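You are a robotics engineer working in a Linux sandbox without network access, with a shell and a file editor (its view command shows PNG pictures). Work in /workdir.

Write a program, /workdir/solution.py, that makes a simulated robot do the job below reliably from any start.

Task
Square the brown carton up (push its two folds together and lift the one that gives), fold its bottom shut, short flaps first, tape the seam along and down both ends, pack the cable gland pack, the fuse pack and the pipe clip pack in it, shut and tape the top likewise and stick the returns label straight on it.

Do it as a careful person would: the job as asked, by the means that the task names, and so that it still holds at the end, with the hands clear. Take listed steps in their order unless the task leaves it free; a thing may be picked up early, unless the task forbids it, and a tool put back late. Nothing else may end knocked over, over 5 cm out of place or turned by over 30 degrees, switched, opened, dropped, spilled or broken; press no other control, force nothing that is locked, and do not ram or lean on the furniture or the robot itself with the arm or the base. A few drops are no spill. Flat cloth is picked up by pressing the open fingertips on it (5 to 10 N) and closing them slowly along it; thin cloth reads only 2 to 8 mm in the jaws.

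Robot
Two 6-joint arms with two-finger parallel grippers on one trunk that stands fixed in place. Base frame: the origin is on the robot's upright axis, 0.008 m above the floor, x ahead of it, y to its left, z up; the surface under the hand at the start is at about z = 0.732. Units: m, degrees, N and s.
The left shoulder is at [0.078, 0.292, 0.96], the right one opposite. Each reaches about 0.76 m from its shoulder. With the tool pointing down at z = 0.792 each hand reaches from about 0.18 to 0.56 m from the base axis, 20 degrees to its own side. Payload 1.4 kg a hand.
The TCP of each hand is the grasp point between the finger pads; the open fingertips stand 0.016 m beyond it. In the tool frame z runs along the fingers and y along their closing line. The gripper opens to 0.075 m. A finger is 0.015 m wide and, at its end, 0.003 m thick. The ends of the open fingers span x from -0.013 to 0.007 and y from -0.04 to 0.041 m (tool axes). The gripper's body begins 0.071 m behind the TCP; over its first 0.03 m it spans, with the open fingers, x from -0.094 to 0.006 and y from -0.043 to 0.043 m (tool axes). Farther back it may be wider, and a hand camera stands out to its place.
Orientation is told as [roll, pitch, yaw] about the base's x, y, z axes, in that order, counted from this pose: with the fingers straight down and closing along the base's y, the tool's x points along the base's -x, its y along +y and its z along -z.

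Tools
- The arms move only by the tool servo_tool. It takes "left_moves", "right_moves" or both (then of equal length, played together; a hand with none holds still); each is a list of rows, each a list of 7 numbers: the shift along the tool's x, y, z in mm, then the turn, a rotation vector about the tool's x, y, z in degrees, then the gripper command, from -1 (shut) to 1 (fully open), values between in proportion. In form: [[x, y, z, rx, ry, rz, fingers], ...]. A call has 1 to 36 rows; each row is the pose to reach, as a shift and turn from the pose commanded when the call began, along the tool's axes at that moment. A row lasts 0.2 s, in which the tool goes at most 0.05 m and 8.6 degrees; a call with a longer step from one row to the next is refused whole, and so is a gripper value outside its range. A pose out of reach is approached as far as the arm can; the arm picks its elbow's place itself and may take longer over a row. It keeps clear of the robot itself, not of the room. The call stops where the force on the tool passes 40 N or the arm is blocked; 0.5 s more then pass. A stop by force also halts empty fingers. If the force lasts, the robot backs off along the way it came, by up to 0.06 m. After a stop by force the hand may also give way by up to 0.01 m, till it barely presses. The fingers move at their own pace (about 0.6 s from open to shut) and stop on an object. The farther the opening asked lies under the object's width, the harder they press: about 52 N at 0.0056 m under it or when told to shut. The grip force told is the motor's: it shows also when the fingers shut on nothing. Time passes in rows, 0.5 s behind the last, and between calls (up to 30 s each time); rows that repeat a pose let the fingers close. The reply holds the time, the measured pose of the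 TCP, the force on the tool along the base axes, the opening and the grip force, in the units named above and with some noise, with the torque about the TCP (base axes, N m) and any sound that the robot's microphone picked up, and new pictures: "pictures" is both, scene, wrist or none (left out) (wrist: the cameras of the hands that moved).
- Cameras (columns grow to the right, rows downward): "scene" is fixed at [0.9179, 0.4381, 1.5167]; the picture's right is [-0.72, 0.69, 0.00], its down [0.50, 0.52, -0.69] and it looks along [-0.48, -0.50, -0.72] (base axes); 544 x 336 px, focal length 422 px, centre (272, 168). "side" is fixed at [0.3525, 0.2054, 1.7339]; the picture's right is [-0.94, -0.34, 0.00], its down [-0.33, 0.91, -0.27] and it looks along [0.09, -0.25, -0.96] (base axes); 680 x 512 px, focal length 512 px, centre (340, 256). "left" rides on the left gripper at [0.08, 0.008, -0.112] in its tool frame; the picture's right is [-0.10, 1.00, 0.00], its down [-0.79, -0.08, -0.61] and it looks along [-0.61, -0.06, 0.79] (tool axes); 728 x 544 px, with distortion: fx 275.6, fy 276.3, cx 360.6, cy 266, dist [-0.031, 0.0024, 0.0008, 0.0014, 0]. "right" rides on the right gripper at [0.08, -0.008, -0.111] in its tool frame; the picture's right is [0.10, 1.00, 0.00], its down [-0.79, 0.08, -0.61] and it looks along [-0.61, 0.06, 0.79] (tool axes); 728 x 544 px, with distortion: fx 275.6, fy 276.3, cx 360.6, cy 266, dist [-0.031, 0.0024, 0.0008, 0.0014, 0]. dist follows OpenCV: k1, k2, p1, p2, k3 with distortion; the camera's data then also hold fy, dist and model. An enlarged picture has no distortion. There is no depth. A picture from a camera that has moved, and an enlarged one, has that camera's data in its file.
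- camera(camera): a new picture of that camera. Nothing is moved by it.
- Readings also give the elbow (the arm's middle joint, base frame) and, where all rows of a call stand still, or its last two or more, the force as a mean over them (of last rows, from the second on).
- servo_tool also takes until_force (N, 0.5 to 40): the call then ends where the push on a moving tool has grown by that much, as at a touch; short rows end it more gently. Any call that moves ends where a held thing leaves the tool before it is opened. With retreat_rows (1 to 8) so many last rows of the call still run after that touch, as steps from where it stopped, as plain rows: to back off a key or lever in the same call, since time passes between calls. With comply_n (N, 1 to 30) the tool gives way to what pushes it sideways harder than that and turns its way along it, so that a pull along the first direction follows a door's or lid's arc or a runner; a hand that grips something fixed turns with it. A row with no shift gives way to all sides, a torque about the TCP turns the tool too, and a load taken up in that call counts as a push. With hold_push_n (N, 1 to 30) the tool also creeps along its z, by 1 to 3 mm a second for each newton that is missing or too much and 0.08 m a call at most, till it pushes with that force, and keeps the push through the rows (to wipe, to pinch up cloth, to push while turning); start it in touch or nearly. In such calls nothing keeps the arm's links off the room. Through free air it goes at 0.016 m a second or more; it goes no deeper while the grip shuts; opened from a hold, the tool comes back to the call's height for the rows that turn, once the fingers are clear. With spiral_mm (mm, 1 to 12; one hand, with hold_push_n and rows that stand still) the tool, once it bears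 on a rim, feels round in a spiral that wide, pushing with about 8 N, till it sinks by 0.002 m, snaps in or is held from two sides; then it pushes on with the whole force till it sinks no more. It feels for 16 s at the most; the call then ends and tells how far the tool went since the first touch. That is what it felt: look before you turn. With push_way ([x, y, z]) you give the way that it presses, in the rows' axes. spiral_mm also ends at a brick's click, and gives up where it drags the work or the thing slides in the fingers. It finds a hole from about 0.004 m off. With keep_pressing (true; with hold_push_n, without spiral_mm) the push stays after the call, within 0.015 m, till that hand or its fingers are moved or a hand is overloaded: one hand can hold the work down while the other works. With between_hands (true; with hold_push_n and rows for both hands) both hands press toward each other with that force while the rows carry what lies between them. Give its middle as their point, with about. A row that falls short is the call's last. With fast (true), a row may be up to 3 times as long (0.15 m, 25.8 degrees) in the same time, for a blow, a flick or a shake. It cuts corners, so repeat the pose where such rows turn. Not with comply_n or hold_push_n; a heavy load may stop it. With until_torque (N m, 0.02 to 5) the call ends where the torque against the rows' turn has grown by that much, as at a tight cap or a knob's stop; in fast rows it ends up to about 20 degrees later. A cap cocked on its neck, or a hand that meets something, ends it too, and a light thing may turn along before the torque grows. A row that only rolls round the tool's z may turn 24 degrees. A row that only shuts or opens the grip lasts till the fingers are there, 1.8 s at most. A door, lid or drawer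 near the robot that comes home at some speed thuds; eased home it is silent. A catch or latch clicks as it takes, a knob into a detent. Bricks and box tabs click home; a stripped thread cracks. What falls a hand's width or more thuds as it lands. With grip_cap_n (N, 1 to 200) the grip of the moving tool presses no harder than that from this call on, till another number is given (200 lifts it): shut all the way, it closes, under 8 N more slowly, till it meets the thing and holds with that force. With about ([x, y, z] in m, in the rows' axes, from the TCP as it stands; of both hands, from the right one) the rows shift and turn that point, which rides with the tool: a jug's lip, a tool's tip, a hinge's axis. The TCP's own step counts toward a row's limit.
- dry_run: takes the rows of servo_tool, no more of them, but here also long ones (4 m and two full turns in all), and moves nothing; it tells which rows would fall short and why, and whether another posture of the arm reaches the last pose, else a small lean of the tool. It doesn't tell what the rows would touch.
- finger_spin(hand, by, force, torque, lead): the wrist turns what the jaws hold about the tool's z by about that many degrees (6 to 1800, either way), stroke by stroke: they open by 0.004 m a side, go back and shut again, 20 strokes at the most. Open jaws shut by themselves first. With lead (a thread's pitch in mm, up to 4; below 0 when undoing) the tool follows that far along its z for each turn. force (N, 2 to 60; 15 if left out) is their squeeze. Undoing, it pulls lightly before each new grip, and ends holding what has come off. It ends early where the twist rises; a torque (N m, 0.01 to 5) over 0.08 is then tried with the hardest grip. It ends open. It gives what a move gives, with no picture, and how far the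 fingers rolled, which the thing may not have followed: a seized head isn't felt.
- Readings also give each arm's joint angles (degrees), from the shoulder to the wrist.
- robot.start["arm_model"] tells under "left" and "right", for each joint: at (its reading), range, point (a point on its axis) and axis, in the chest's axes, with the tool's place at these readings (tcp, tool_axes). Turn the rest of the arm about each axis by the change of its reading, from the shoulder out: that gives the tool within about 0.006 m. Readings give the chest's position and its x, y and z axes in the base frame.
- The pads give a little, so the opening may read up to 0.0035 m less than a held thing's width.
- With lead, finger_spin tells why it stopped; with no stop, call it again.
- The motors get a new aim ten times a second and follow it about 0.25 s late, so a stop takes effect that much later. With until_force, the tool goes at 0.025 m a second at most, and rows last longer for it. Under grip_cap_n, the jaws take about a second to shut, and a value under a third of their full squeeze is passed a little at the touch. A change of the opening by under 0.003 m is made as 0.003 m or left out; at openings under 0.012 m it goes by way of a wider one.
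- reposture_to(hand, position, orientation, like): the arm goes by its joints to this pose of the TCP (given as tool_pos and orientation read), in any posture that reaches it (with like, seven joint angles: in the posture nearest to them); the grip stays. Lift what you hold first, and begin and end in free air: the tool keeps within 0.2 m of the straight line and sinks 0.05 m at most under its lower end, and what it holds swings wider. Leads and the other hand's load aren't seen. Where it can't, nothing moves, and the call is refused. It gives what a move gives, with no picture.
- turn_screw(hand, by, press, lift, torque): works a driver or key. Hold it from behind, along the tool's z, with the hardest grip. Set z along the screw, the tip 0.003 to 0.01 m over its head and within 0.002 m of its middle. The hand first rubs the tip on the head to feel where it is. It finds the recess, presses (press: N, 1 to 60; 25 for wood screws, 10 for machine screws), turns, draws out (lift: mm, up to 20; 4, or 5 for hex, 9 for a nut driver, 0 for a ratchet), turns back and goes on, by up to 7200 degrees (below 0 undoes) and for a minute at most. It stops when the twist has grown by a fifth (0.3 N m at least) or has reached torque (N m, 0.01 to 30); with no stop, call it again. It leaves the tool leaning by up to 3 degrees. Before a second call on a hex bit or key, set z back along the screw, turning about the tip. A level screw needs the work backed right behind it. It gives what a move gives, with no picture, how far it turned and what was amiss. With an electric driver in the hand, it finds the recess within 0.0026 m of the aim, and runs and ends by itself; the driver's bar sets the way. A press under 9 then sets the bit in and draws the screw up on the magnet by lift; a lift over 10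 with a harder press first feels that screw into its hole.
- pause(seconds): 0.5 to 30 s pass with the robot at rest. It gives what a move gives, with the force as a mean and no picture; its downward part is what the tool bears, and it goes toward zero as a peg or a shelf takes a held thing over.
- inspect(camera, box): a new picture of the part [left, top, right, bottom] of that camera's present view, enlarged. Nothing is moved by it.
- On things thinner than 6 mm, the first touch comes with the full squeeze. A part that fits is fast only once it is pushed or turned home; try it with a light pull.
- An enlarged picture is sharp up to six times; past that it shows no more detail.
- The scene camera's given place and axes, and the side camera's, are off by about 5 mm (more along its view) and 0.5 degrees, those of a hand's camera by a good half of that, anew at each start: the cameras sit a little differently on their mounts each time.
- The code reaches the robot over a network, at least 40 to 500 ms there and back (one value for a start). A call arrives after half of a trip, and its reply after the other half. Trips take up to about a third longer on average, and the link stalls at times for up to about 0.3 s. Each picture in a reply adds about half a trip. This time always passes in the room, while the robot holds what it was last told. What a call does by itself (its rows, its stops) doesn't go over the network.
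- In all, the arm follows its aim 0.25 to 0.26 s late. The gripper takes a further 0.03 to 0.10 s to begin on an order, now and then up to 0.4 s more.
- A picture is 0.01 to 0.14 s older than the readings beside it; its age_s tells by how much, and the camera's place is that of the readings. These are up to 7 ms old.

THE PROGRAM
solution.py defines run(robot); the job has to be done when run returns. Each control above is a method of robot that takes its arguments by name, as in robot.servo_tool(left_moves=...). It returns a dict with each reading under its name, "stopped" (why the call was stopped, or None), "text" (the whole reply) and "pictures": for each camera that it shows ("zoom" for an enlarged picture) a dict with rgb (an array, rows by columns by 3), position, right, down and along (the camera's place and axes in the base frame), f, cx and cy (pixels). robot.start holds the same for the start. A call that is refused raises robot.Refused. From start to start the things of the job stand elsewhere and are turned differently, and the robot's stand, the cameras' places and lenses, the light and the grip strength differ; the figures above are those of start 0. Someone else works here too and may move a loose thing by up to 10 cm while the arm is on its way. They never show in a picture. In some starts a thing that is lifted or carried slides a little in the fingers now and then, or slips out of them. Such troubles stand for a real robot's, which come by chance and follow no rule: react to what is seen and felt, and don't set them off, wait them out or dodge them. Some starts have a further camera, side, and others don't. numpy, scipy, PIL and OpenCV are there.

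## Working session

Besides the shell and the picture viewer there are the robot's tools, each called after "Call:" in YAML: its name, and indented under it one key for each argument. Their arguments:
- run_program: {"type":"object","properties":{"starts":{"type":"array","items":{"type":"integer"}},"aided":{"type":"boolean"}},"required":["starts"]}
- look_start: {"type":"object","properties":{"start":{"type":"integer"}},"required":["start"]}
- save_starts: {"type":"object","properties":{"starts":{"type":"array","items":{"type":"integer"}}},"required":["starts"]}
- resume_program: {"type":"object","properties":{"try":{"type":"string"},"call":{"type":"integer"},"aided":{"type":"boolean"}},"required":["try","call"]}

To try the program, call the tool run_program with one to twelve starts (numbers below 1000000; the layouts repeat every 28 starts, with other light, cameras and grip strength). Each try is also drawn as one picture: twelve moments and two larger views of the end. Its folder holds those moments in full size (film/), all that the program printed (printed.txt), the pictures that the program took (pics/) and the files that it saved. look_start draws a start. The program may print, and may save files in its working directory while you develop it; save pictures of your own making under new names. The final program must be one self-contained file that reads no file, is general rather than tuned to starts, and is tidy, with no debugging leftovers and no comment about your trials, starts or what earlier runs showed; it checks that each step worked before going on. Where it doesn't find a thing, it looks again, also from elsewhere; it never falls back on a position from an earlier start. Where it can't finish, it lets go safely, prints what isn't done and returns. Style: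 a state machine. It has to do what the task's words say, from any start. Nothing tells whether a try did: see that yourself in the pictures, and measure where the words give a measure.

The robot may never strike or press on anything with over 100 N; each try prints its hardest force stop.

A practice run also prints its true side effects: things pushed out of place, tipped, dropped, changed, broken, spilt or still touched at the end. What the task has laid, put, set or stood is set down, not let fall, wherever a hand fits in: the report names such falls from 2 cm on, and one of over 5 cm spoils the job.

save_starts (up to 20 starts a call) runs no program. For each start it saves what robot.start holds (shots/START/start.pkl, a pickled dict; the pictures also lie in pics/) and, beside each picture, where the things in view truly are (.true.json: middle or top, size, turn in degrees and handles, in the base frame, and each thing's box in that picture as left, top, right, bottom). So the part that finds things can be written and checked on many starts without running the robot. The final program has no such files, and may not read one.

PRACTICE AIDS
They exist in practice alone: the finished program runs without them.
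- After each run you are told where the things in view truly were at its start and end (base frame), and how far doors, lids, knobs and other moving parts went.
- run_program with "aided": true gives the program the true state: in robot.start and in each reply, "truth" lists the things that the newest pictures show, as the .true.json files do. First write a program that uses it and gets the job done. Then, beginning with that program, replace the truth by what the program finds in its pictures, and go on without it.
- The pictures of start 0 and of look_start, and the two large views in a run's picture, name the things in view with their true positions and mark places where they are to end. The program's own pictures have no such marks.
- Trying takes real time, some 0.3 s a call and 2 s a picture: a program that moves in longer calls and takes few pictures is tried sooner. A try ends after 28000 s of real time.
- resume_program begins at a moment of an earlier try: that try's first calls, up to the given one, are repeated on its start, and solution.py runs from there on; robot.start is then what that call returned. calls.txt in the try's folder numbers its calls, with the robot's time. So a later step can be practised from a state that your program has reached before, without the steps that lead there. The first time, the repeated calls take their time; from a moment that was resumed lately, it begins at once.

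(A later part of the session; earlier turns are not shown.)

```bash
cd /workdir && ls -d tries/090* 2>/dev/null || ls -d */090* ; cat lg | head -50
```

```text
runs/090_start34
runs/090_start36
runs/090_start47
runs/090_start49
runs/090_start53
#!/usr/bin/env python3
"""lg run from to [flags]: log lines between states or call numbers. flags: p position, e error, F force, g gap, l/r one arm, - only events"""
import sys,re,glob
run,a,b=sys.argv[1:4]; fl=(sys.argv[4:] or ['e'])[0]; on=False; last=set(); out=[]; n=0; pw=''
for l in open(glob.glob('runs/'+run.replace('_','_start') +'/log.txt')[0]):
    w=l.split()
    if not w: continue
    if w[0].isdigit(): n=int(w[0])
    if w[0]=='=' and w[2]==a or a.isdigit() and n>=int(a): on=True
    if on and out and (w[0]=='=' and w[2]==b or b.isdigit() and n>int(b)): break
    if not on or w[1:2]==['travel']: continue
    l,_,t=l.strip().partition('#'); t=t.replace('wall ','w').replace('f=','').split(); new=[x for x in t if x not in last or x=='rip']; last=set(t) or last
    if w[0].isdigit():
        if '-' in fl: continue
        l=w[0]+(' '+w[1])*(w[1]!=pw); pw=w[1]
        for m in re.finditer(r'([lr]) (\S+) e (\S+) F (\S+) g (\S+)',' '.join(w)):
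            if m[1] in fl or not set('lr')&set(fl): l+=' '+m[1]+' '.join(k*(k!='e')+v for k,v in zip('peFg',m.groups()[1:]) if k in fl)
    out.append(' '.join([l.strip()[:160]]+new).replace('-0,','0,'))
print(' | '.join(out))
```

```bash
cd /workdir && cat core.py
```

```text
import re
from collections import namedtuple
from contextlib import suppress
from copy import copy

import cv2
import numpy as np
from scipy.optimize import least_squares
from scipy.spatial.distance import cdist
from scipy.spatial.transform import Rotation

X, Y, Z = np.eye(3)
DOWN = np.diag([-1.0, 1.0, -1.0])


class Setback(Exception):
    """A step did not come out as it should."""


# ---------------------------------------------------------------- geometry

def unit(v):
    v = np.asarray(v, float)
    return v / np.linalg.norm(v)


def cross(a, b):
    a, b = np.asarray(a, float), np.asarray(b, float)
    return a[..., [1, 2, 0]] * b[..., [2, 0, 1]] - a[..., [2, 0, 1]] * b[..., [1, 2, 0]]


def sin(deg):
    return np.sin(np.radians(deg))


def cos(deg):
    return np.cos(np.radians(deg))


def wrap(deg, period=360):
    return (deg + period / 2) % period - period / 2


def heading(v):
    return np.degrees(np.arctan2(v[1], v[0]))


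def rot(axis, deg):
    x, y, z = unit(axis)
    K = np.array([[0, -z, y], [z, 0, -x], [-y, x, 0]])
    return np.eye(3) + sin(deg) * K + (1 - cos(deg)) * K @ K


def rotvec(R):
    return Rotation.from_matrix(R).as_rotvec(degrees=True)


def rpy(roll, pitch, yaw):
    return rot(Z, yaw) @ rot(Y, pitch) @ rot(X, roll) @ DOWN


def aim(z, x=None, y=None):
    """Axes whose z is given and whose x (or y) lies as near as it can to the one given."""
    z = unit(z)
    x = unit(cross(cross(z, x) if y is None else y, z))
    return np.column_stack([x, cross(z, x), z])


def pose(p=(0, 0, 0), R=None):
    T = np.eye(4)
    T[:3, 3] = p
    if R is not None:
        T[:3, :3] = R
    return T


def inv(T):
    return pose(-T[:3, :3].T @ T[:3, 3], T[:3, :3].T)


def app(T, p):
    return np.asarray(p, float) @ T[:3, :3].T + T[:3, 3]


def shifted(T, d):
    return pose(T[:3, 3] + d, T[:3, :3])


def turned(T, point, axis, deg):
    R = rot(axis, deg)
    return pose(point - R @ point, R) @ T


def apart(A, B):
    """Distance and angle between two poses."""
    c = (np.trace(A[:3, :3].T @ B[:3, :3]) - 1) / 2
    return np.linalg.norm(A[:3, 3] - B[:3, 3]), np.degrees(np.arccos(np.clip(c, -1, 1)))


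def blend(A, B, t):
    w = rotvec(A[:3, :3].T @ B[:3, :3])
    R = A[:3, :3] @ Rotation.from_rotvec(w * t, degrees=True).as_matrix()
    return pose(A[:3, 3] * (1 - t) + B[:3, 3] * t, R)


# ---------------------------------------------------------------- the arms

JOINT_LOW = np.array([-148, -88, 2, -88, 2, -118.0])
JOINT_HIGH = np.array([173, 118, 175, 88, 178, 118.0])
STIFFNESS = np.array([80, 80, 80, 10, 10, 10.0])        # N m per radian
DEAD_BAND = np.array([0.1, 0.6, 0.5, 0.6, 0.4, 0.3])    # degrees by which friction holds a joint back
MOST_TRIM = np.array([2, 2, 2, 7, 7, 7])
UPPER_ARM, FOREARM, WRIST_LINK, ELBOW_OFFSET = 0.264, 0.2522, 0.074, np.radians(13.76)
WRIST = np.array([-0.0441, 0, -0.1664])                 # in tool axes
TIP = np.array([0, 0, 0.016])
OPEN = 0.075


def dot(a, b):
    return (a * b).sum(-1)


def ik(sign, T):
    """Joint angles of the left (+1) or right (-1) arm for tool poses, and the reach left over."""
    x, z = T[..., :3, 0], T[..., :3, 2]
    W = T[..., :3, 3] + T[..., :3, :3] @ WRIST - [0.06, 0.3 * sign, 0.96]
    az = np.arctan2(W[..., 1], W[..., 0])
    out = np.multiply.outer(np.cos(az), X) + np.multiply.outer(np.sin(az), Y)
    phi = np.arctan2(dot(z, out), z[..., 2]) % (2 * np.pi)
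    r = dot(W, out) - 0.02 - WRIST_LINK * np.sin(phi)
    h = W[..., 2] - WRIST_LINK * np.cos(phi)
    span = np.hypot(r, h)
    bend = np.arccos(np.clip((span ** 2 - UPPER_ARM ** 2 - FOREARM ** 2) / (2 * UPPER_ARM * FOREARM), -1, 1))
    q2 = np.arctan2(r, h) - np.arctan2(FOREARM * np.sin(bend), UPPER_ARM + FOREARM * np.cos(bend))
    q3 = bend + ELBOW_OFFSET
    q5 = np.pi / 2 + sign * np.arcsin(np.clip(cross(out, z)[..., 2], -1, 1))
    a5 = -np.cos(phi)[..., None] * out + np.multiply.outer(np.sin(phi), Z)
    q6 = sign * np.arctan2(dot(cross(a5, x), z), -dot(a5, x))
    return np.degrees(np.stack([-sign * az, q2, q3, phi - q2 - q3, q5, q6], -1)), UPPER_ARM + FOREARM - span


def fk(sign, q):
    """Tool poses for joint angles, with a point on and the direction of each joint's axis."""
    q = np.moveaxis(np.radians(q), -1, 0)[..., None]
    out = np.cos(q[0]) * X - sign * np.sin(q[0]) * Y
    side = cross(Z, out)

    def lean(a):
        return np.sin(a) * out + np.cos(a) * Z

    base = np.array([0.06, 0.3 * sign, 0.96]) + 0 * out
    shoulder = base + 0.02 * out
    elbow = shoulder + UPPER_ARM * lean(q[1])
    cuff = elbow + FOREARM * lean(q[1] + q[2] - ELBOW_OFFSET)
    phi = q[1] + q[2] + q[3]
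    wrist = cuff + WRIST_LINK * lean(phi)
    a5 = lean(phi - np.pi / 2)
    z = np.sin(q[4]) * lean(phi) - sign * np.cos(q[4]) * side
    x = sign * np.sin(q[5]) * cross(z, a5) - np.cos(q[5]) * a5
    T = np.zeros(x.shape[:-1] + (4, 4))
    T[..., :3, :] = np.stack([x, cross(z, x), z, wrist - WRIST[0] * x - WRIST[2] * z], -1)
    T[..., 3, 3] = 1
    return (T, np.stack([base, shoulder, elbow, cuff, wrist, wrist], -2),
            np.stack([0 * out - sign * Z, side, side, side, sign * a5, -sign * z], -2))


def leeway(sign, T):
    """How far poses are inside the arm's limits, in degrees or millimetres of reach."""
    q, slack = ik(sign, T)
    return np.minimum(np.minimum(q - JOINT_LOW, JOINT_HIGH - q).min(-1), slack * 1000)


# Balls (x, y, z, radius; millimetres, tool axes) that enclose one finger and the rest of the hand.
FINGER_BALLS = np.array([(1, 1, 12, 5), (-3, 2, 0, 8), (-3, 4, -16, 9), (-18, 4, -18, 9), (-6, 10, -34, 12),
                         (-30, 10, -36, 12), (-8, 13, -55, 14), (-33, 13, -55, 14), (-58, 13, -55, 14),
                         (-83, 13, -60, 14)]) / 1000
HAND_BALLS = np.array([(x, y, -75, 18) for x in (-9, -44, -79) for y in (-30, 0, 30)]
                      + [(-44, 0, z, 34) for z in (-105, -135, -165, -190)]
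                      + [(x, 0, -122, 10) for x in (0, 20, 40, 60)] + [(87, 0, -122, 17), (-83, 0, -100, 20)]) / 1000


class Block:
    """An oriented box that the arms keep clear of."""

    def __init__(self, T, size, middle=(0, 0, 0)):
        self.T, self.half = T @ pose(middle), np.asarray(size, float) / 2

    def distance(self, points):
        d = np.abs((points - self.T[:3, 3]) @ self.T[:3, :3]) - self.half
        return np.linalg.norm(np.maximum(d, 0), axis=-1) + np.minimum(d.max(-1), 0)


class Balls:
    """Balls (x, y, z, radius) that an arm keeps clear of."""

    def __init__(self, balls):
        self.balls = balls

    def distance(self, points):
        d = cdist(points.reshape(-1, 3), self.balls[:, :3]) - self.balls[:, 3]
        return d.min(1).reshape(points.shape[:-1])


TRUNK = [Block(pose((0.0, 0, 0.78)), (0.31, 0.86, 0.16)), Block(pose((-0.03, 0, 1.3)), (0.08, 0.08, 1.0)),
         Block(pose((0.06, 0.3, 0.9)), (0.13, 0.13, 0.2)), Block(pose((0.06, -0.3, 0.9)), (0.13, 0.13, 0.2))]


class Way:
    """A waypoint: where the tool is to be, the force it is to exert there and its opening."""

    def __init__(self, T, force=(0, 0, 0), gap=None):
        self.T, self.force, self.gap = T, np.asarray(force, float), gap


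class Arm:
    """One soft arm. Its joints and its foot lie a little off what is told of them, and commands lead
    the wanted pose by what load and friction take away."""

    def __init__(self, name, reply):
        self.name, self.sign = name, 1 if name == 'left' else -1
        self.offset, self.shift = np.zeros(6), np.zeros(3)
        self.read(reply)
        self.order = self.gap
        self.carry()
        self.halted()

    def read(self, reply):
        self.told = pose(reply[self.name + '_tool_pos'], rpy(*reply[self.name + '_orientation']))
        self.T = self.truly(self.told)
        self.q = ik(self.sign, self.T)[0]
        self.gap = reply[self.name + '_finger_gap']

    def truly(self, told):
        return shifted(fk(self.sign, ik(self.sign, told)[0] + self.offset)[0], self.shift)

    def as_told(self, T):
        return fk(self.sign, ik(self.sign, shifted(T, -self.shift))[0] - self.offset)[0]

    def calibrate(self, offset, shift):
        goal, self.offset, self.shift = self.as_told(self.goal), offset, shift
        self.T, self.goal = self.truly(self.told), self.truly(goal)
        self.q = ik(self.sign, self.T)[0]

    def halted(self):
        self.command, self.goal = self.told, self.T
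        self.force, self.lead, self.trim = np.zeros(3), np.zeros(6), np.zeros(6)

    def carry(self, weight=0.0, middle=TIP, contact=TIP, balls=()):
        """Tells the arm what it holds: its weight, middle, working point and shape, in tool axes."""
        self.weight, self.middle, self.contact, self.load = weight, middle, contact, np.reshape(balls, (-1, 4))

    def balls(self, q, gap=None):
        """The balls that enclose the arm and its load at these joint angles."""
        finger = FINGER_BALLS + [0, (self.gap if gap is None else gap) / 2, 0, 0]
        local = np.vstack([finger, finger * [1, -1, 1, 1], HAND_BALLS, self.load])
        T, joints, axes = fk(self.sign, q)
        hand = np.swapaxes(T[..., :3, :3] @ local[:, :3].T, -1, -2) + T[..., None, :3, 3]
        elbow, cuff, wrist = joints[..., 2, :], joints[..., 3, :], joints[..., 4, :]
        crook = elbow + 0.24 * cross(cuff - elbow, axes[..., 2, :])
        links = [wrist + d * self.sign * axes[..., 4, :] for d in (0.035, 0.065)]
        links += [cuff + t * (crook - cuff) for t in np.linspace(0, 1, 6)] + [elbow]
        middles = np.concatenate([hand, np.stack(links, -2)], -2)
        radii = np.concatenate([local[:, 3], [0.046, 0.046, 0.046, 0.048, 0.052, 0.06, 0.068, 0.068, 0.06]])
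        return np.concatenate([middles, np.broadcast_to(radii[:, None], middles.shape[:-1] + (1,))], -1)

    def clearance(self, q, obstacles, gap=None):
        balls = self.balls(q, gap)
        return np.min([(o.distance(balls[..., :3]) - balls[..., 3]).min(-1) for o in obstacles], 0)

    def route(self, T, obstacles, gap, margin=0.025):
        """Poses that lead the arm to T past the obstacles when joined in joint space, or None."""
        ends = np.array([ik(self.sign, self.goal)[0], ik(self.sign, T)[0]])
        room = np.minimum(self.clearance(ends, obstacles, gap) - 0.003, margin)

        def free(a, b):
            q = np.linspace(a, b, int(np.abs(b - a).max() / 2.5) + 2)
            need = np.minimum((room + 0.0006 * np.abs(q[:, None] - ends).max(-1)).min(1), margin)
            return (self.clearance(q, obstacles, gap) >= need).all()

        if free(*ends):
            return [T]
        rng = np.random.default_rng(0)
        trees, weight = ([[ends[0]]], [[ends[1]]]), np.array([1, 1, 0.8, 0.5, 0.4, 0.2])
        for i in range(1500):
            spread = (8 + i / 15) / np.sqrt(weight)
            q = np.clip(rng.normal(ends[0] + rng.random() * (ends[1] - ends[0]), spread), JOINT_LOW + 8, JOINT_HIGH - 8)
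            if q[2] < 25 or np.abs(ik(self.sign, fk(self.sign, q)[0])[0] - q).max() > 1 or not free(q, q):
                continue
            joined = []
            for tree in trees:
                near = sorted(tree, key=lambda path: np.linalg.norm((path[-1] - q) * weight))[:3]
                path = next((path for path in near if free(path[-1], q)), None)
                if path is not None:
                    tree.append(path + [q])
                    joined.append(path)
            if len(joined) == 2:
                path, at, poses = joined[0] + [q] + joined[1][::-1], 0, []
                while at < len(path) - 1:
                    at = next(k for k in range(len(path) - 1, at, -1) if k == at + 1 or free(path[at], path[k]))
                    poses.append(fk(self.sign, path[at])[0])
                return poses
        return None

    def levers(self, q, point):
        """Motion of a point of the tool per radian of each joint."""
        T, points, axes = fk(self.sign, q)
        return cross(axes, app(T, point) - points)

    def step(self, T, force):
        """Moves the goal on to T and returns the command that brings the tool there."""
        q = ik(self.sign, T)[0]
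        change = q - ik(self.sign, self.goal)[0]
        self.lead = np.clip(self.lead + change / 0.4, -1, 1)
        self.trim = self.trim * np.exp(-np.abs(change).max() / 25)
        self.goal, self.force = T, force
        torque = self.levers(q, self.contact) @ force + self.levers(q, self.middle) @ (self.weight * Z)
        return self.as_told(fk(self.sign, q + np.degrees(torque / STIFFNESS) + self.lead * DEAD_BAND + self.trim)[0])

    def error(self):
        """Where the contact point is, less where it is meant to be."""
        return app(self.T, self.contact) - app(self.goal, self.contact)

    def correct(self, blocked=()):
        """Works the remaining error into the next command, except along blocked directions."""
        goal = shifted(self.goal, sum((d * (d @ self.error()) for d in blocked), np.zeros(3)))
        miss = ik(self.sign, goal)[0] - self.q
        off = np.abs(miss) > 0.12
        self.trim = np.clip(self.trim + 0.8 * miss * off, -MOST_TRIM, MOST_TRIM)
        self.lead = np.where(off & (miss * self.lead < 0), 0.5 * np.sign(miss), self.lead)

    def resistance(self, direction):
        """The force that the contact point meets along a direction, reckoned from how far it lags."""
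        levers = self.levers(self.q, self.contact)
        give = levers.T / STIFFNESS @ levers @ direction
        return self.force @ direction - give @ self.error() / (give @ give)

    def push(self):
        """The force that the contact point exerts, reckoned from how far the joints are bent."""
        torque = STIFFNESS * np.radians(ik(self.sign, self.command)[0] - ik(self.sign, self.told)[0])
        torque -= self.levers(self.q, self.middle) @ (self.weight * Z)
        trust = 1 / (STIFFNESS * (DEAD_BAND + 0.1))
        return np.linalg.lstsq(self.levers(self.q, self.contact) * trust[:, None], torque * trust, rcond=None)[0]


class Body:
    """Both arms."""

    def __init__(self, robot):
        self.robot, self.heard = robot, ''
        self.left, self.right = self.arms = Arm('left', robot.start), Arm('right', robot.start)

    def take(self, reply):
        for arm in self.arms:
            arm.read(reply)
        self.heard += ' '.join(re.findall('heard: (.*)', reply['text']))
        return reply

    def move(self, left=None, right=None, speed=0.2, rest=0, by_joints=False, **options):
        """Leads the arms through waypoints together. Returns False if a stop cut that short."""
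        ways = {}
        for arm, way in ((self.left, left), (self.right, right)):
            if way is not None:
                ways[arm] = [w if isinstance(w, Way) else Way(w) for w in (way if isinstance(way, list) else [way])]
        rows = []
        for i in range(max(map(len, ways.values()))):
            legs = {arm: (Way(arm.goal, arm.force, arm.order), way[min(i, len(way) - 1)]) for arm, way in ways.items()}
            count = max(self.rows_for(arm, a.T, b.T, speed, by_joints) for arm, (a, b) in legs.items())
            for t in np.arange(1, count + 1) / count:
                rows.append({})
                for arm, (a, b) in legs.items():
                    if by_joints:
                        T = fk(arm.sign, (1 - t) * ik(arm.sign, a.T)[0] + t * ik(arm.sign, b.T)[0])[0]
                    else:
                        T = blend(a.T, b.T, t)
                    arm.order = a.gap if b.gap is None else b.gap if by_joints else (1 - t) * a.gap + t * b.gap
                    rows[-1][arm] = arm.step(T, (1 - t) * a.force + t * b.force), arm.order
        return self.play(rows + rows[-1:] * rest, options)

    @staticmethod
    def rows_for(arm, A, B, speed, by_joints):
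        length, angle = apart(A, B)
        if by_joints:
            angle = max(angle, np.abs(ik(arm.sign, A)[0] - ik(arm.sign, B)[0]).max())
        return max(1, int(np.ceil(max(length / (0.2 * speed), angle / min(8.3, 3 + 25 * speed)))))

    def play(self, rows, options):
        """Sends rows of commands. A stop makes both arms slack, so one that only holds still is told its command
        again. Something that slides out of a hand which carries nothing is no reason to stop."""
        moving, through, self.heard = list(rows[0]), True, ''
        while rows:
            batch, last = [], {arm: arm.command for arm in rows[0]}
            for row in rows:
                parts = max(self.rows_for(arm, last[arm], T, 0.24, False) for arm, (T, _) in row.items())
                batch += [{arm: (blend(last[arm], T, (k + 1) / parts), gap) for arm, (T, gap) in row.items()}
                          for k in range(parts)]
                last = {arm: T for arm, (T, _) in row.items()}
            moves = {}
            for arm in last:
                steps = [(inv(arm.command) @ row[arm][0], row[arm][1]) for row in batch[:36]]
                moves[arm.name + '_moves'] = [
                    [*(1000 * D[:3, 3]).tolist(), *rotvec(D[:3, :3]).tolist(), min(1.0, float(2 * gap / OPEN - 1))]
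                    for D, gap in steps]
                arm.command = batch[:36][-1][arm][0]
            reply = self.take(self.robot.servo_tool(**moves, **options))
            stop, rows = reply['stopped'], batch[36:]
            if stop:
                still = {arm: (arm.command, arm.order) for arm in self.arms if arm not in moving and through}
                for arm in self.arms:
                    arm.command = arm.told
                if 'left the tool' in stop and not any(arm.weight and arm.name + ' hand' in stop for arm in self.arms):
                    rows = [{**still, **row} for row in batch[int(re.search(r'\d+|$', stop).group() or 36):] or batch[-1:]]
                else:
                    rows, through = [still] * bool(still), False
            elif 'would meet' in reply['text']:
                self.relax(moving)
                rows, through = [], False
        for arm in moving * (not through):
            arm.halted()
        return through

    def go(self, arm, way, **options):
        return self.move(**{arm.name: way}, **options)

    def other(self, arm):
        return self.right if arm is self.left else self.left

    def travel(self, arm, T, obstacles, gap=None):
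        """Takes an arm to T through free air."""
        other = self.other(arm)
        obstacles = obstacles + TRUNK + [Balls(other.balls(other.q))]
        poses = arm.route(T, obstacles, max(arm.gap, gap or 0))
        if poses is None:
            raise Setback('no free way for the %s arm' % arm.name)
        if not self.go(arm, [Way(P, gap=gap) for P in poses], by_joints=True):
            raise Setback('the %s arm met something on its way' % arm.name)

    def settle(self, *arms, within=0.002, blocked=(), tries=3):
        """Corrects the arms until their contact points are where they are meant to be. Returns whether they are."""
        for left in range(tries, -1, -1):
            off = [arm for arm in arms if
                   np.linalg.norm(arm.error() - sum((d * (d @ arm.error()) for d in blocked), np.zeros(3))) > within]
            if not off or not left:
                return not off
            for arm in off:
                arm.correct(blocked)
            self.move(**{arm.name: Way(arm.goal, arm.force) for arm in off})

    def grip(self, arm, gap, cap=200):
        self.go(arm, Way(arm.goal, arm.force, gap), rest=7, grip_cap_n=cap)
        return arm.gap

    def wait(self, seconds):
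        self.take(self.robot.pause(seconds=seconds))

    def relax(self, arms):
        """Commands arms to where they are, when it isn't known how much of a command they have taken."""
        for arm in arms:
            angles = Rotation.from_matrix(arm.told[:3, :3] @ DOWN).as_euler('xyz', degrees=True)
            with suppress(self.robot.Refused):
                self.robot.reposture_to(hand=arm.name, position=arm.told[:3, 3].tolist(), orientation=angles.tolist())
```

```bash
cd /workdir && cat job0.py job1.py dev.py job9.py
```

```text
# ---------------------------------------------------------------- the job

LENS, AXIS, GAZE = np.array([0.08, 0, -0.112]), unit([-0.61, 0, 0.79]), unit([-0.36, 0, 0.93])
REST = np.array([0, -8, 98, 76, 90, 0.0])


class Looking:
    """Finding things, and the first two states of the job."""

    def __init__(self, robot):
        self.body = Body(robot)
        self.left, self.right = self.body.arms
        self.eyes = Eyes(self.body)
        self.room, self.packed = Room(), []
        self.carton = self.work = self.home = self.park = None

    def lookouts(self, arm, point, distances, obstacles, steep=0.55, most=400):
        """Poses from which an arm's camera looks down at a point."""
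        R = ATTITUDES[(ATTITUDES @ GAZE)[:, 2] < -steep]
        poses = np.concatenate([at(point, R, LENS + d * GAZE) for d in distances])
        poses = poses[ik(arm.sign, poses[:, 0])[0][:, 1] > -20]
        far = np.abs(ik(arm.sign, poses[:, 0])[0] - arm.q).mean(1)
        other = self.body.other(arm)
        return Options(arm, poses, [obstacles + [Balls(other.balls(other.q))]], arm.gap, far / most * 10, most, touch=False)

    def rest(self, arm, obstacles, swing=0):
        self.body.travel(arm, fk(arm.sign, REST + [swing, 0, 0, 0, 0, 0])[0], obstacles, 0)

    def withdraw(self, arm):
        """An arm stops pressing, draws back and goes to rest."""
        self.body.go(arm, [arm.goal, backed(arm.goal)], speed=0.06)
        self.rest(arm, self.obstacles())

    def survey(self):
        """Finds the flat carton and the leaflet roughly."""
        room, eyes = self.room, self.eyes
        air = [Block(pose((0.5, 0, room.z)), (2, 3, 0.24))]
        for swing in (10, -25):
            for arm in self.body.arms[::-1]:
                self.rest(arm, air, swing)
            views = {camera: eyes.view(camera) for camera in eyes.tones}
            for view in views.values():
                view.balance()
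            found = [thing.candidates(list(views.values()), room.z, thing.region) for thing in (room.flat, room.leaflet)]
            if all(some and some[0][0] > 0.2 for some in found):
                room.flat.T, room.leaflet.T = (place(some[0][1], room.z) for some in found)
                eyes.tones = {camera: view.balance(app(room.flat.T, cuboid((0.3, 0.18, 0)))) for camera, view in views.items()}
                return self.measure
        raise Setback('the carton is not to be seen')

    def measure(self):
        """Calibrates arms and cameras on the flat carton and finds everything else in the same pictures."""
        room, body, eyes = self.room, self.body, self.eyes
        middle = room.flat.T[:3, 3]
        air = [Block(pose((0.5, 0, room.z)), (2, 3, 0.19)),
               Block(room.leaflet.T @ SLANT, (0.48, 0.14, 0.36), (0, 0.04, 0.17))]
        shots = [Shot(camera, pose(), eyes.view(camera)) for camera in eyes.fixed]
        for arm in body.arms:
            options = self.lookouts(arm, middle, (0.28, 0.34, 0.41), air, most=4000)
            poses = options.poses[options.cost < options.cost.min() + 0.9, 0]
            q, chosen = ik(arm.sign, poses)[0], [0]
            while len(chosen) < 9:
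                chosen.append(cdist(q / q.std(0), q[chosen] / q.std(0)).min(1).argmax())
            while chosen:
                body.travel(arm, poses[chosen.pop(np.abs(q[chosen] - arm.q).max(1).argmin())], air, 0)
                shots.append(Shot(arm.name, arm.told, eyes.view(arm.name)))
            for swing in (15, -20):
                self.rest(arm, air, swing)
                shots.append(Shot(arm.name, arm.told, eyes.view(arm.name)))
        errors, mounts, x = calibrate(shots, room.flat.pieces, [*middle[:2], heading(room.flat.T[:, 0]), room.z])
        for arm in body.arms:
            arm.calibrate(*errors[arm.name])
        eyes.mounts = mounts
        views, room.z = [shot.view for shot in shots], x[3]

        def slots(T):
            points = np.array([[(x, y, 0.012) for x in np.linspace(-0.039, -0.031, 9)] for y in (-0.11, -0.08, 0.08, 0.11)])
            readings = [view.read('light', app(T, points)) for view in views]
            return np.mean(np.concatenate([np.ptp(light, axis=1)[seen.all(1)] for light, seen in readings]))

        room.flat.T = max((place(x + [0, 0, turn, 0], room.z) for turn in (0, 180)), key=slots)
        room.find_edge(views)
        room.leaflet.find(views, room.z, 0.2)
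        for thing in [room.gun, room.label] + room.packs:
            if not thing.find(views, room.z, 0.4):
                self.seek(thing, air)
        return self.arrange

    def seek(self, thing, obstacles):
        """Looks over a thing's part of the table from several places."""
        arm = self.right if thing is self.room.gun else self.left
        for x, y in ((0.5, 0.3), (0.35, 0.5), (0.65, 0.5), (0.7, 0.1), (0.3, 0.1)):
            point = np.array([x, y if arm is self.left else -0.2 - y, self.room.z])
            self.body.travel(arm, self.lookouts(arm, point, (0.33, 0.41, 0.5), obstacles).best().poses[0], obstacles, 0)
            if thing.find([self.eyes.view(arm.name)], self.room.z):
                return
        raise Setback('the %s is not to be seen' % thing.name)

    def glances(self, point, radius):
        """Views of a place from the fixed cameras and from the hands that face it and press on nothing."""
        views = self.eyes.close_ups(point, radius)
        for arm in self.body.arms:
            if unit(point - app(arm.T, LENS)) @ arm.T[:3, :3] @ AXIS > cos(55) and not arm.force.any():
                views.append(self.eyes.view(arm.name))
        return views

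    def sight(self, thing):
        """Looks where a thing is now. Returns whether it was seen at once and where it was before."""
        was, middle = thing.T, app(thing.T, thing.middle)
        views = self.glances(middle, 0.13 + thing.size.max() / 2)
        for view in views:
            if self.carton and apart(view.T, self.carton.B)[0] < apart(view.T, pose(middle))[0]:
                view.hidden |= view.mask(self.carton.pieces())
        if not thing.find(views, self.room.z):
            self.seek(thing, self.obstacles())
            return False
        distance, angle = apart(was, thing.T)
        return distance < 0.015 and angle < 10

    def obstacles(self, *without):
        return self.room.around(*without) + (self.carton.blocks() if self.carton else [self.room.flat.block()])

    def glimpse(self, loose=()):
        return self.carton.find(self.glances(self.carton.B[:3, 3], 0.27), loose)

    def locate(self, loose=()):
        """Looks where the opened carton is, how square, and how its loose flaps stand."""
        for arm in (None, *self.body.arms):
            if arm:
                middle, obstacles = self.carton.B[:3, 3], self.obstacles()
                self.body.travel(arm, self.lookouts(arm, middle, (0.3, 0.36, 0.43), obstacles).best().poses[0], obstacles)
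            if self.glimpse(loose):
                return self.carton.B
        raise Setback('the carton is not as it should be')

    def fetch(self, arm, thing, planner):
        """Lifts a thing as the planner says, and returns where that has it go. If it slides in the fingers it is taken anew."""
        body, load = self.body, thing.load
        for _ in range(7):
            taken, held, spot = planner()
            body.travel(arm, backed(thing.T @ taken), self.obstacles(), load.gap)
            if not self.sight(thing):
                continue
            T = thing.T @ taken
            body.go(arm, backed(T, 0.05), speed=0.1)
            body.settle(arm)
            body.go(arm, T, speed=0.06)
            if np.linalg.norm(arm.error()) < 0.012:
                body.settle(arm, tries=1)
                if abs(body.grip(arm, 0, load.force) - load.width) < 0.005:
                    thing.held = held
                    body.go(thing.burden(arm, held), shifted(T, 0.018 * Z), speed=0.08)
                    if self.feel(arm, thing) < 0.008:
                        return spot
                    if thing.held is not None:
                        body.go(arm, shifted(arm.goal, (thing.T - arm.T @ inv(thing.held))[2, 3] * Z), speed=0.05)
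            self.release(arm, thing)
            self.sight(thing)
        raise Setback('the %s cannot be taken' % thing.name)

    def put(self, arm, thing, spot):
        """Carries what an arm holds to a spot, sets it down and lets go of it."""
        body = self.body
        body.travel(arm, shifted(spot @ thing.held, 0.025 * Z), self.obstacles())
        if self.feel(arm, thing) == np.inf:
            raise Setback('the %s has slipped from the hand' % thing.name)
        body.go(arm, shifted(spot @ thing.held, 0.012 * Z), speed=0.1)
        body.settle(arm)
        body.go(arm, shifted(spot @ thing.held, -0.001 * Z), speed=0.04)
        self.release(arm, thing)
        thing.T = spot
        self.sight(thing)

    def bring(self, ways):
        """Takes the arms to their waypoints through free air, the left one first."""
        obstacles = self.obstacles()
        if self.left.clearance(ik(1, ways[self.left].T)[0], [Balls(self.right.balls(self.right.q))]) < 0.05:
            self.rest(self.right, obstacles, 10)
        for arm, way in ways.items():
            self.body.travel(arm, way.T, obstacles, way.gap)

    def slide(self, arms, path, points, around):
        """Fingertips press on top of a thing, at points of it, and lead it along a path."""
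        body = self.body
        plans = dict(zip(arms, plan_slide(arms, path, points, around)))
        self.bring({arm: Way(shifted(plan.poses[0], 0.03 * Z), gap=0) for arm, plan in plans.items()})
        body.move(**{arm.name: [plan.poses[0], Way(plan.poses[0], -6 * Z)] for arm, plan in plans.items()}, speed=0.05)
        body.move(**{arm.name: [Way(T, 4.5 * unit(T[:3, 3] - S[:3, 3]) - 6 * Z) for S, T in zip(plan.poses, plan.poses[1:])]
                     for arm, plan in plans.items()}, speed=0.06)
        ends = {arm.name: shifted(arm.goal, arm.error()) for arm in arms}
        body.move(**{name: [Way(T, -4 * Z), T, shifted(T, 0.04 * Z)] for name, T in ends.items()}, speed=0.1)

    def put_aside(self, pack, claimed):
        """Moves a pack to within easy reach and off the claimed points. One that lies too far to be taken is drawn nearer."""
        arm, room = self.left, self.room
        if not in_reach(arm, room, pack):
            path = plan_draw(room, pack, self.obstacles(pack)[1:])
            self.slide([arm], path, [pack.size[2] * Z], room.around())
            pack.T = path[-1]
            self.body.travel(arm, self.lookouts(arm, pack.T[:3, 3], (0.25, 0.33), self.obstacles()).best().poses[0], self.obstacles())
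            self.sight(pack)
        self.put(arm, pack, self.fetch(arm, pack, lambda: plan_aside(arm, room, pack, self.work, claimed, self.obstacles(pack))))

    def feel(self, arm, thing):
        """Looks how a thing lies in the hand. Returns how far it has slid, which is endless if it is gone."""
        was = thing.held
        arm.carry()
        thing.held = thing.find_hold(self.eyes.view(arm.name), arm.T) if arm.gap > 0.01 else None
        if thing.held is None:
            return np.inf
        thing.burden(arm, thing.held)
        distance, angle = apart(was, thing.held)
        return max(distance, angle / 1000)

    def release(self, arm, thing):
        arm.carry()
        thing.held = None
        self.body.go(arm, arm.goal)
        self.body.grip(arm, thing.load.gap)
        self.body.go(arm, backed(arm.goal), speed=0.1)

    def moved(self):
        """Whether the carton is seen to have been moved since the last look."""
        was = self.carton.B
        return not self.glimpse() or apart(was, self.carton.B)[0] > 0.006


class Squaring(Looking):
    """From the flat carton to the tube that stands bottom up."""

    def arrange(self):
        """Makes room: puts packs aside and slides the flat carton to where both hands can get at its folds."""
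        room, body = self.room, self.body
        self.work = plan_place(room)
        for _ in range(4):
            self.sight(room.flat)
            path, claimed = plan_layout(body.arms, room, self.work)
            for pack in room.packs:
                if pack.block().distance(claimed).min() < 0.01:
                    self.put_aside(pack, claimed)
            if len(path) == 1:
                return self.square
            across = 0.1 * path[3, 1, :3]
            self.slide(body.arms, path, [0.01 * Z + across, 0.011 * Z - across], room.around())
            room.flat.T = path[-1]
        raise Setback('the flat carton does not slide into place')

    def square(self):
        """Pushes the folds together, lifts the right one, and folds the carton well past square, since it springs back."""
        body, room = self.body, self.room
        slants = rate_squaring(body.arms, room.flat.T[None], room.around(*room.packs))[1][0]

        def ways(stage, force, down=(0, 0), raised=0.0):
            A, B = (room.flat.T @ T for T in at_folds(*stage, slants=slants))
            push = force * unit(app(B, TIP) - app(A, TIP))
            return (Way(A, push * [1, 1, 0] - down[0] * Z, 0),
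                    Way(shifted(B, raised * Z), -push - down[1] * Z, 0.015 if stage[0] < 40 else 0.025))

        def squeeze(*steps, speed=0.06):
            for step in steps:
                body.move(*ways(*step), speed=speed)
            return np.linalg.norm(app(self.left.T, TIP) - app(self.right.T, TIP))

        def let_go():
            body.move(*(backed(arm.goal, 0.05) for arm in body.arms), speed=0.1)

        flat, beside = (2,), (2, 0, 0.035, 0.009)
        self.bring({arm: Way(shifted(way.T, 0.04 * Z), gap=way.gap) for arm, way in zip(body.arms, ways(beside, 0))})
        if not self.sight(room.flat):
            return self.arrange
        span = squeeze((beside, 0), (beside, 0, (4, 3)), (flat, 8, (4, 3)), (flat, 12, (5, 4)), speed=0.05)
        squeeze((flat, 14, (5, -1), 0.02), (flat, 21, (6, -1), 0.03), speed=0.04)
        if squeeze(((18,), 20, (5, 0)), ((26,), 16, (4, 0)), ((34,), 13, (4, 0))) > span - 0.018:
            squeeze(((18,), 13, (4, 0)), (flat, 10), (beside, 0))
            let_go()
            raise Setback('the carton has not opened')
        squeeze(((45,), 9, (4, 0)), ((57,), 6, (4, 0)), ((70,), 5, (3, 0)))
        squeeze(*((overfolded(corner), 5, (-0.5, -0.5)) for corner in (90, 110, 125, 140)), speed=0.08)
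        body.wait(8)
        squeeze(((120, 22, 0.08), 3), ((97, 0, 0.09), 1.5), ((88, 0, 0.09), 0.5), ((80, 0, 0.09, 0.012), 0))
        let_go()
        self.carton = Carton(room.flat.T @ LYING)
        self.locate()
        return self.stand

    def stand(self):
        """Takes the lying tube by the upper flap of its bottom and stands it on its other end."""
        body, arm, carton = self.body, self.left, self.carton
        path = stand_path(carton.B, self.work)
        poses = plan_stand(arm, path, carton.corner, self.room.around()).poses
        self.rest(self.right, self.obstacles(), 15)
        body.travel(arm, poses[0], self.obstacles(), 0.05)
        body.go(arm, [poses[1], Way(shifted(poses[1], 0.005 * Z), gap=0.018)], speed=0.1)
        if body.grip(arm, 0, 40) < 0.001:
            raise Setback('the flap was missed')
        arm.carry(1.0, app(inv(poses[2]), path[1, :3, 3]))
        body.go(arm, list(poses[2:-2]), speed=0.12)
        body.settle(arm)
        body.go(arm, poses[-2], speed=0.04)
        arm.carry()
        body.go(arm, [poses[-2], Way(poses[-2], gap=0.012)], rest=3)
        body.grip(arm, 0.05)
        body.go(arm, poses[-1], speed=0.1)
        carton.B = shifted(self.work, 0.1265 * Z)
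        self.locate()
        return self.turn_gun


# ================================================================ development harness (not part of the final program)
import pickle, io, time, traceback
np.set_printoptions(precision=3, suppress=True, linewidth=160)
_G = globals(); _print = print; _log = _pk = None
def print(*a): _print(*a, file=_log, flush=True)
def fmt(v, k=1): return ','.join(f'{x * k:.0f}' for x in v)
class D: n = 0; truth = {}; fresh = {}; job = None; o = None; pics = 0; t0 = time.time(); views = []
class Counted:
    def __init__(s, r): s.r = r; s.start = r.start; s.Refused = r.Refused
    def __getattr__(s, name):
        def call(**kw):
            D.n += 1
            return getattr(s.r, name)(**kw)
        return call
class Pk(pickle.Pickler):
    def persistent_id(s, o):
        if isinstance(o, Counted): return 'robot'
        if isinstance(o, type) and _G.get(o.__name__) is o: return o.__name__
def dumps(o):
    f = io.BytesIO(); Pk(f).dump(o); return f.getvalue()
def loads(b, robot=None):
    u = pickle.Unpickler(io.BytesIO(b)); u.persistent_load = lambda n: robot if n == 'robot' else _G[n]; return u.load()
def _vget(v):
    d = dict(v.__dict__, colours={}); d['rgb'] = cv2.imencode('.jpg', (v.rgb / v.gains).clip(0, 255).round().astype('u1'), [1, 97, 7, 0x111111])[1]; d['hidden'] = cv2.imencode('.png', v.hidden)[1]; return d
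def _vset(v, d):
    v.__dict__.update(d); v.rgb = cv2.imdecode(d['rgb'], 1).astype('f4') * v.gains; v.hidden = cv2.imdecode(d['hidden'], 0)
View.__getstate__, View.__setstate__ = _vget, _vset
def patch(cls):
    def deco(f):
        old = getattr(cls, f.__name__); setattr(cls, f.__name__, lambda s, *a, **k: f(old, s, *a, **k)); return _G.get(f.__name__)
    return deco
def record(kind, **k): pickle.dump((kind, D.n, dumps(dict(k, truth=D.truth, fresh=list(D.fresh)))), _pk); _pk.flush()
def carton_text():
    c = D.fresh.get('brown carton')
    d = {''.join(w[0] for w in n.split()[2:]): t['now'] for n, t in D.fresh.items() if 'now' in t}
    w = d.get('lw', d.get('rw', 180 - d.get('bw', 999)))
    return 'wall %.0f ' % w + ' '.join(f'{k}={v:.0f}' for k, v in sorted(d.items()) if k[-1] == 'f' and abs(v) > 1.5) + (' @%s y%.0f t%.0f' % (fmt(np.add(c['centre'], D.fresh.get('brown carton back wall', c)['centre']), 500), c['yaw'], c['tilt']) if c else '')
def arm_text(a): return f"{a.name[0]} {fmt(app(a.T, a.contact), 1000)} e {fmt(a.error(), 1000)} F {fmt(a.push())} g {a.gap * 1000:.0f}"
def hooks():
    @patch(Body)
    def take(old, s, o):
        D.fresh = {t['name']: t for t in o.get('truth') or []}; D.truth.update(D.fresh); D.o = o
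        if o.get('stopped'): print('!STOP', D.n, o['stopped'][:150])
        for k in o:
            if 'out of reach' in k: print('!SHORT', D.n, k[:5], str(o[k])[-90:])
        h = re.findall('heard: (.*)', o.get('text', ''))
        if h and h != ['rip']: print('!SOUND', D.n, h)
        return old(s, o) if 'left_tool_pos' in o else o
    @patch(Body)
    def play(old, s, rows, options):
        for arm in rows[0]:
            T = np.array([r[arm][0] for r in rows]); T = T[leeway(arm.sign, T).argmin()]
            if leeway(arm.sign, T) < 0.01: print('!reach', D.n + 1, arm.name, ik(arm.sign, T)[0].round(0))
        r = old(s, rows, options)
        who = [f for f in traceback.extract_stack() if f.name not in ('play', '<lambda>', 'move', 'go')][-1]
        print(' ', D.n, who.name, ' | '.join(arm_text(a) for a in rows[0]), '#', carton_text(), 'rip' * ('rip' in s.heard))
        record('move', arms=s.arms); return r
    @patch(Eyes)
    def view(old, s, camera, box=None):
        v = old(s, camera, box); v.n = D.n; record('view', view=v, camera=camera, arms=s.body.arms); return v
    @patch(Carton)
    def find(old, s, views, loose):
        r = old(s, views, loose); print('~', D.n, 'carton', r, len(views), 'share %.2f' % D.share, fmt(s.B[:3, 3], 1000), 'y%.1f c%.0f' % (heading(s.B[:, 0]), s.corner), fmt(s.upper), '#', carton_text()); record('fit', views=[v.n for v in views], pieces=carton_pieces(s.B, s.upper, s.lower, s.corner)); return r
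    @patch(Thing)
    def find(old, s, views, *a):
        r = old(s, views, *a)
        if s.T is not None: record('fit', views=[v.n for v in views], pieces=[app(s.T, p) for p in s.pieces])
        if len(views) < 9: t = D.truth.get(s.name.replace('tape', 'blue tape').replace('carton', 'brown carton')); print('~', D.n, s.name, r, len(views), 'share %.2f' % D.share, r and (fmt(s.T[:2, 3], 1000), round(heading(s.T[:, 0]))), t and (fmt(t['centre'], 1000), t['yaw']))
        return r
    @patch(Thing)
    def find_hold(old, s, view, tool):
        r = old(s, view, tool); t = D.fresh.get(s.name.replace('tape', 'blue tape'))
        if r is not None: record('fit', views=[view.n], pieces=[app(tool @ inv(r), p) for p in s.pieces]); d = inv(s.held) @ r
        print('~', D.n, 'hold', r is not None and (fmt(d[:3, 3], 1000), fmt(rotvec(d[:3, :3])), fmt(app(tool @ inv(r), s.middle), 1000)), t and (fmt(t['centre'], 1000), t['tilt'])); return r
    def fit2(*a, fit=fit):
        r = fit(*a); D.share = r[1]; return r
    _G['fit'] = fit2
    @patch(Job)
    def enter(old, s, state):
        record('state', job=s, state=state.__name__); print('=', D.n, state.__name__, '%.0fs' % (time.time() - D.t0), carton_text())
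        if state.__name__ in UNTIL and D.n > (RESUME or {'n': 0})['n']:
            UNTIL.remove(state.__name__)
            if state.__name__ not in UNTIL: return None
        try: return old(s, state)
        except Setback as e:
            print('!SETBACK', D.n, e, [f.name + ':%d' % f.lineno for f in traceback.extract_tb(e.__traceback__) if f.name not in ('enter', '<lambda>')]); raise
def upgrade(room):
    room.packs.sort(key=lambda p: -p.size[2])
    things = lambda r: [r.flat, r.gun, r.label, r.leaflet] + r.packs
    for old, new in zip(things(room), things(Room())): old.__dict__ = {**new.__dict__, **{k: v for k, v in old.__dict__.items() if k in ('T', 'held')}}
    return room
def run(robot):
    global _log, _pk
    _log, _pk = open('log.txt', 'w'), open('log.pkl', 'wb'); hooks(); robot = Counted(robot)
    if RESUME:
        e = loads(RESUME['state'], robot); job, state, D.n, D.truth = e['job'], RESUME.get('as') or e['state'], RESUME['n'], e['truth']; upgrade(job.room); job.__dict__.setdefault('packed', [])
    else: job, state = Job(robot), 'survey'
    D.job = job; job.body.take(robot.start)
    try: job.run(getattr(job, state))
    except Setback: pass
    except Exception: print('!CRASH', traceback.format_exc())
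    print('= end', D.n, '%.0fs' % (time.time() - D.t0), carton_text())


class Job(STEPS):
    """The state machine. Each state is a method that returns the next one."""

    def run(self, state):
        while state:
            state = self.enter(state)

    def enter(self, state):
        return state()


def run(robot):
    job = Job(robot)
    job.run(job.survey)
```

```bash
cd /workdir && tail -12 runs/090_start47/printed.txt; ./lg 090_49 arrange end e- | cut -c1-2000; echo; ./lg 090_53 survey end e- | cut -c1-2500
```

```text
= 53 arrange 108s wall 2  @423,-75,744 y-69 t0 | ~ 56 tape gun True 2 share 0.95 ('621,-400', -8) ('586,-404,766', -8.0) | ~ 65 hold ('15,0,4', '0,0,0', '592,-399,784') ('587,-405,778', 1) | ~ 71 tape gun True 2 share 0.88 ('622,-405', -10) ('587,-407,766', -9.0) | ~ 74 tape gun True 2 share 0.96 ('622,-406', -9) ('587,-407,766', -9.0) | ~ 83 hold ('14,0,0', '0,0,0', '593,-403,779') ('585,-407,772', 2) | ~ 89 tape gun True 2 share 0.90 ('622,-408', -10) ('588,-409,766', -10.0) | ~ 92 tape gun True 2 share 0.93 ('622,-408', -11) ('588,-409,766', -10.0) | ~ 101 hold ('14,0,1', '0,0,0', '593,-406,780') ('585,-410,773', 1) | ~ 107 tape gun True 2 share 0.89 ('623,-411', -12) ('588,-411,766', -12.0) | ~ 110 tape gun True 2 share 0.93 ('622,-411', -12) ('588,-411,766', -12.0) | ~ 116 hold ('14,0,-1', '0,0,0', '598,-408,781') ('586,-414,774', 1) | ~ 122 tape gun True 2 share 0.86 ('624,-415', -13) ('590,-415,766', -12.0) | ~ 125 tape gun True 2 share 0.97 ('624,-413', -12) ('590,-415,766', -12.0) | ~ 131 hold ('9,0,-3', '0,0,0', '592,-408,781') ('584,-415,776', 2) | ~ 137 tape gun True 2 share 0.94 ('619,-415', -13) ('585,-415,766', -13.0) | ~ 140 tape gun True 2 share 0.95 ('619,-414', -13) ('585,-415,766', -13.0) | ~ 148 hold ('-21,0,4', '0,0,0',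 '557,-402,778') ('581,-416,771', 2) | ~ 154 tape gun True 2 share 0.94 ('618,-417', -15) ('584,-417,766', -14.0) | ~ 157 tape gun True 2 share 0.91 ('618,-418', -15) ('584,-417,766', -14.0) | ~ 165 hold ('14,0,1', '0,0,0', '593,-415,783') ('584,-419,777', 1) | ~ 171 tape gun True 2 share 0.87 ('622,-422', -15) ('588,-421,766', -15.0) | !SETBACK 171 the tape gun cannot be taken ['arrange:2239', 'turn_gun:1902', 'fetch:1661'] | = end 171 236s wall 2  @423,-75,744 y-69 t0

= 0 survey 0s wall 2  @376,-238,750 y-102 t0 | = 6 measure 6s wall 2  @376,-238,750 y-102 t0 | = 53 arrange 109s wall 2  @376,-238,750 y-102 t0 | ~ 57 tape gun True 3 share 0.88 ('459,-643', 22) ('435,-659,772', 22.0) | ~ 66 hold ('-2,0,-7', '0,-8,0', '423,-657,773') ('433,-655,785', 1) | ~ 73 tape gun True 3 share 0.86 ('448,-653', 24) ('424,-669,772', 24.0) | ~ 77 tape gun True 3 share 0.82 ('447,-653', 24) ('424,-669,772', 24.0) | ~ 85 hold ('-27,0,13', '0,0,0', '387,-685,790') ('424,-669,783', 1) | ~ 92 tape gun True 3 share 0.87 ('449,-655', 25) ('426,-672,772', 24.0) | ~ 96 tape gun True 3 share 0.86 ('449,-655', 25) ('426,-672,772', 24.0) | ~ 101 hold ('8,0,3', '0,0,0', '420,-668,791') ('425,-668,785', 1) | ~ 108 tape gun True 3 share 0.87 ('450,-654', 25) ('426,-671,772', 24.0) | ~ 112 tape gun True 3 share 0.87 ('450,-654', 25) ('426,-671,772', 24.0) | ~ 121 hold ('7,0,-2', '0,0,0', '423,-664,788') ('424,-666,782', 1) | ~ 123 hold ('-7,0,3', '0,0,0', '330,-513,800') ('340,-511,798', 1) | ~ 132 tape gun True 3 share 0.92 ('363,-483', 38) ('344,-506,773', 38.0) | ~ 136 tape gun True 3 share 0.93 ('363,-481', 37) ('344,-506,773', 38.0) | ~ 143 hold ('-1,0,-2', '0,0,0', '336,-502,791') ('346,-503,789', 1) | ~ 144 hold False ('346,-503,789', 1) | !CRASH Traceback (most recent call last): | File "solution.py",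 line 2233, in run | try: job.run(getattr(job, state)) | ~~~~~~~^^^^^^^^^^^^^^^^^^^^^ | File "solution.py", line 2121, in run | state = self.enter(state) | File "solution.py", line 2164, in <lambda> | old = getattr(cls, f.__name__); setattr(cls, f.__name__, lambda s, *a, **k: f(old, s, *a, **k)); return _G.get(f.__name__) | ~^^^^^^^^^^^^^^^^^ | File "solution.py", line 2218, in enter | try: return old(s, state) | ~~~^^^^^^^^^^ | File "solution.py", line 2124, in enter | return state() | File "solution.py", line 2245, in arrange | self.take_gun(); A = R.goal; m('lift') | ~^^^^^^^^ | File "solution.py", line 2243, in m | print(' ', tag, h is not None and fmt((h - WORKING_HOLD)[[0, 2], 3], 1000), h is not None and '%.0f' % rotvec(WORKING_HOLD[:3, :3].T @ h[:3, :3])[1], 'g%.1f' % (R.gap * 1000), 'F%.0f' % o['right_grasp_force']) | ~^^^^^^^^^^^^^^^^^^^^^ | KeyError: 'right_grasp_force' | = end 144 215s wall 2  @376,-238,750 y-102 t0
```

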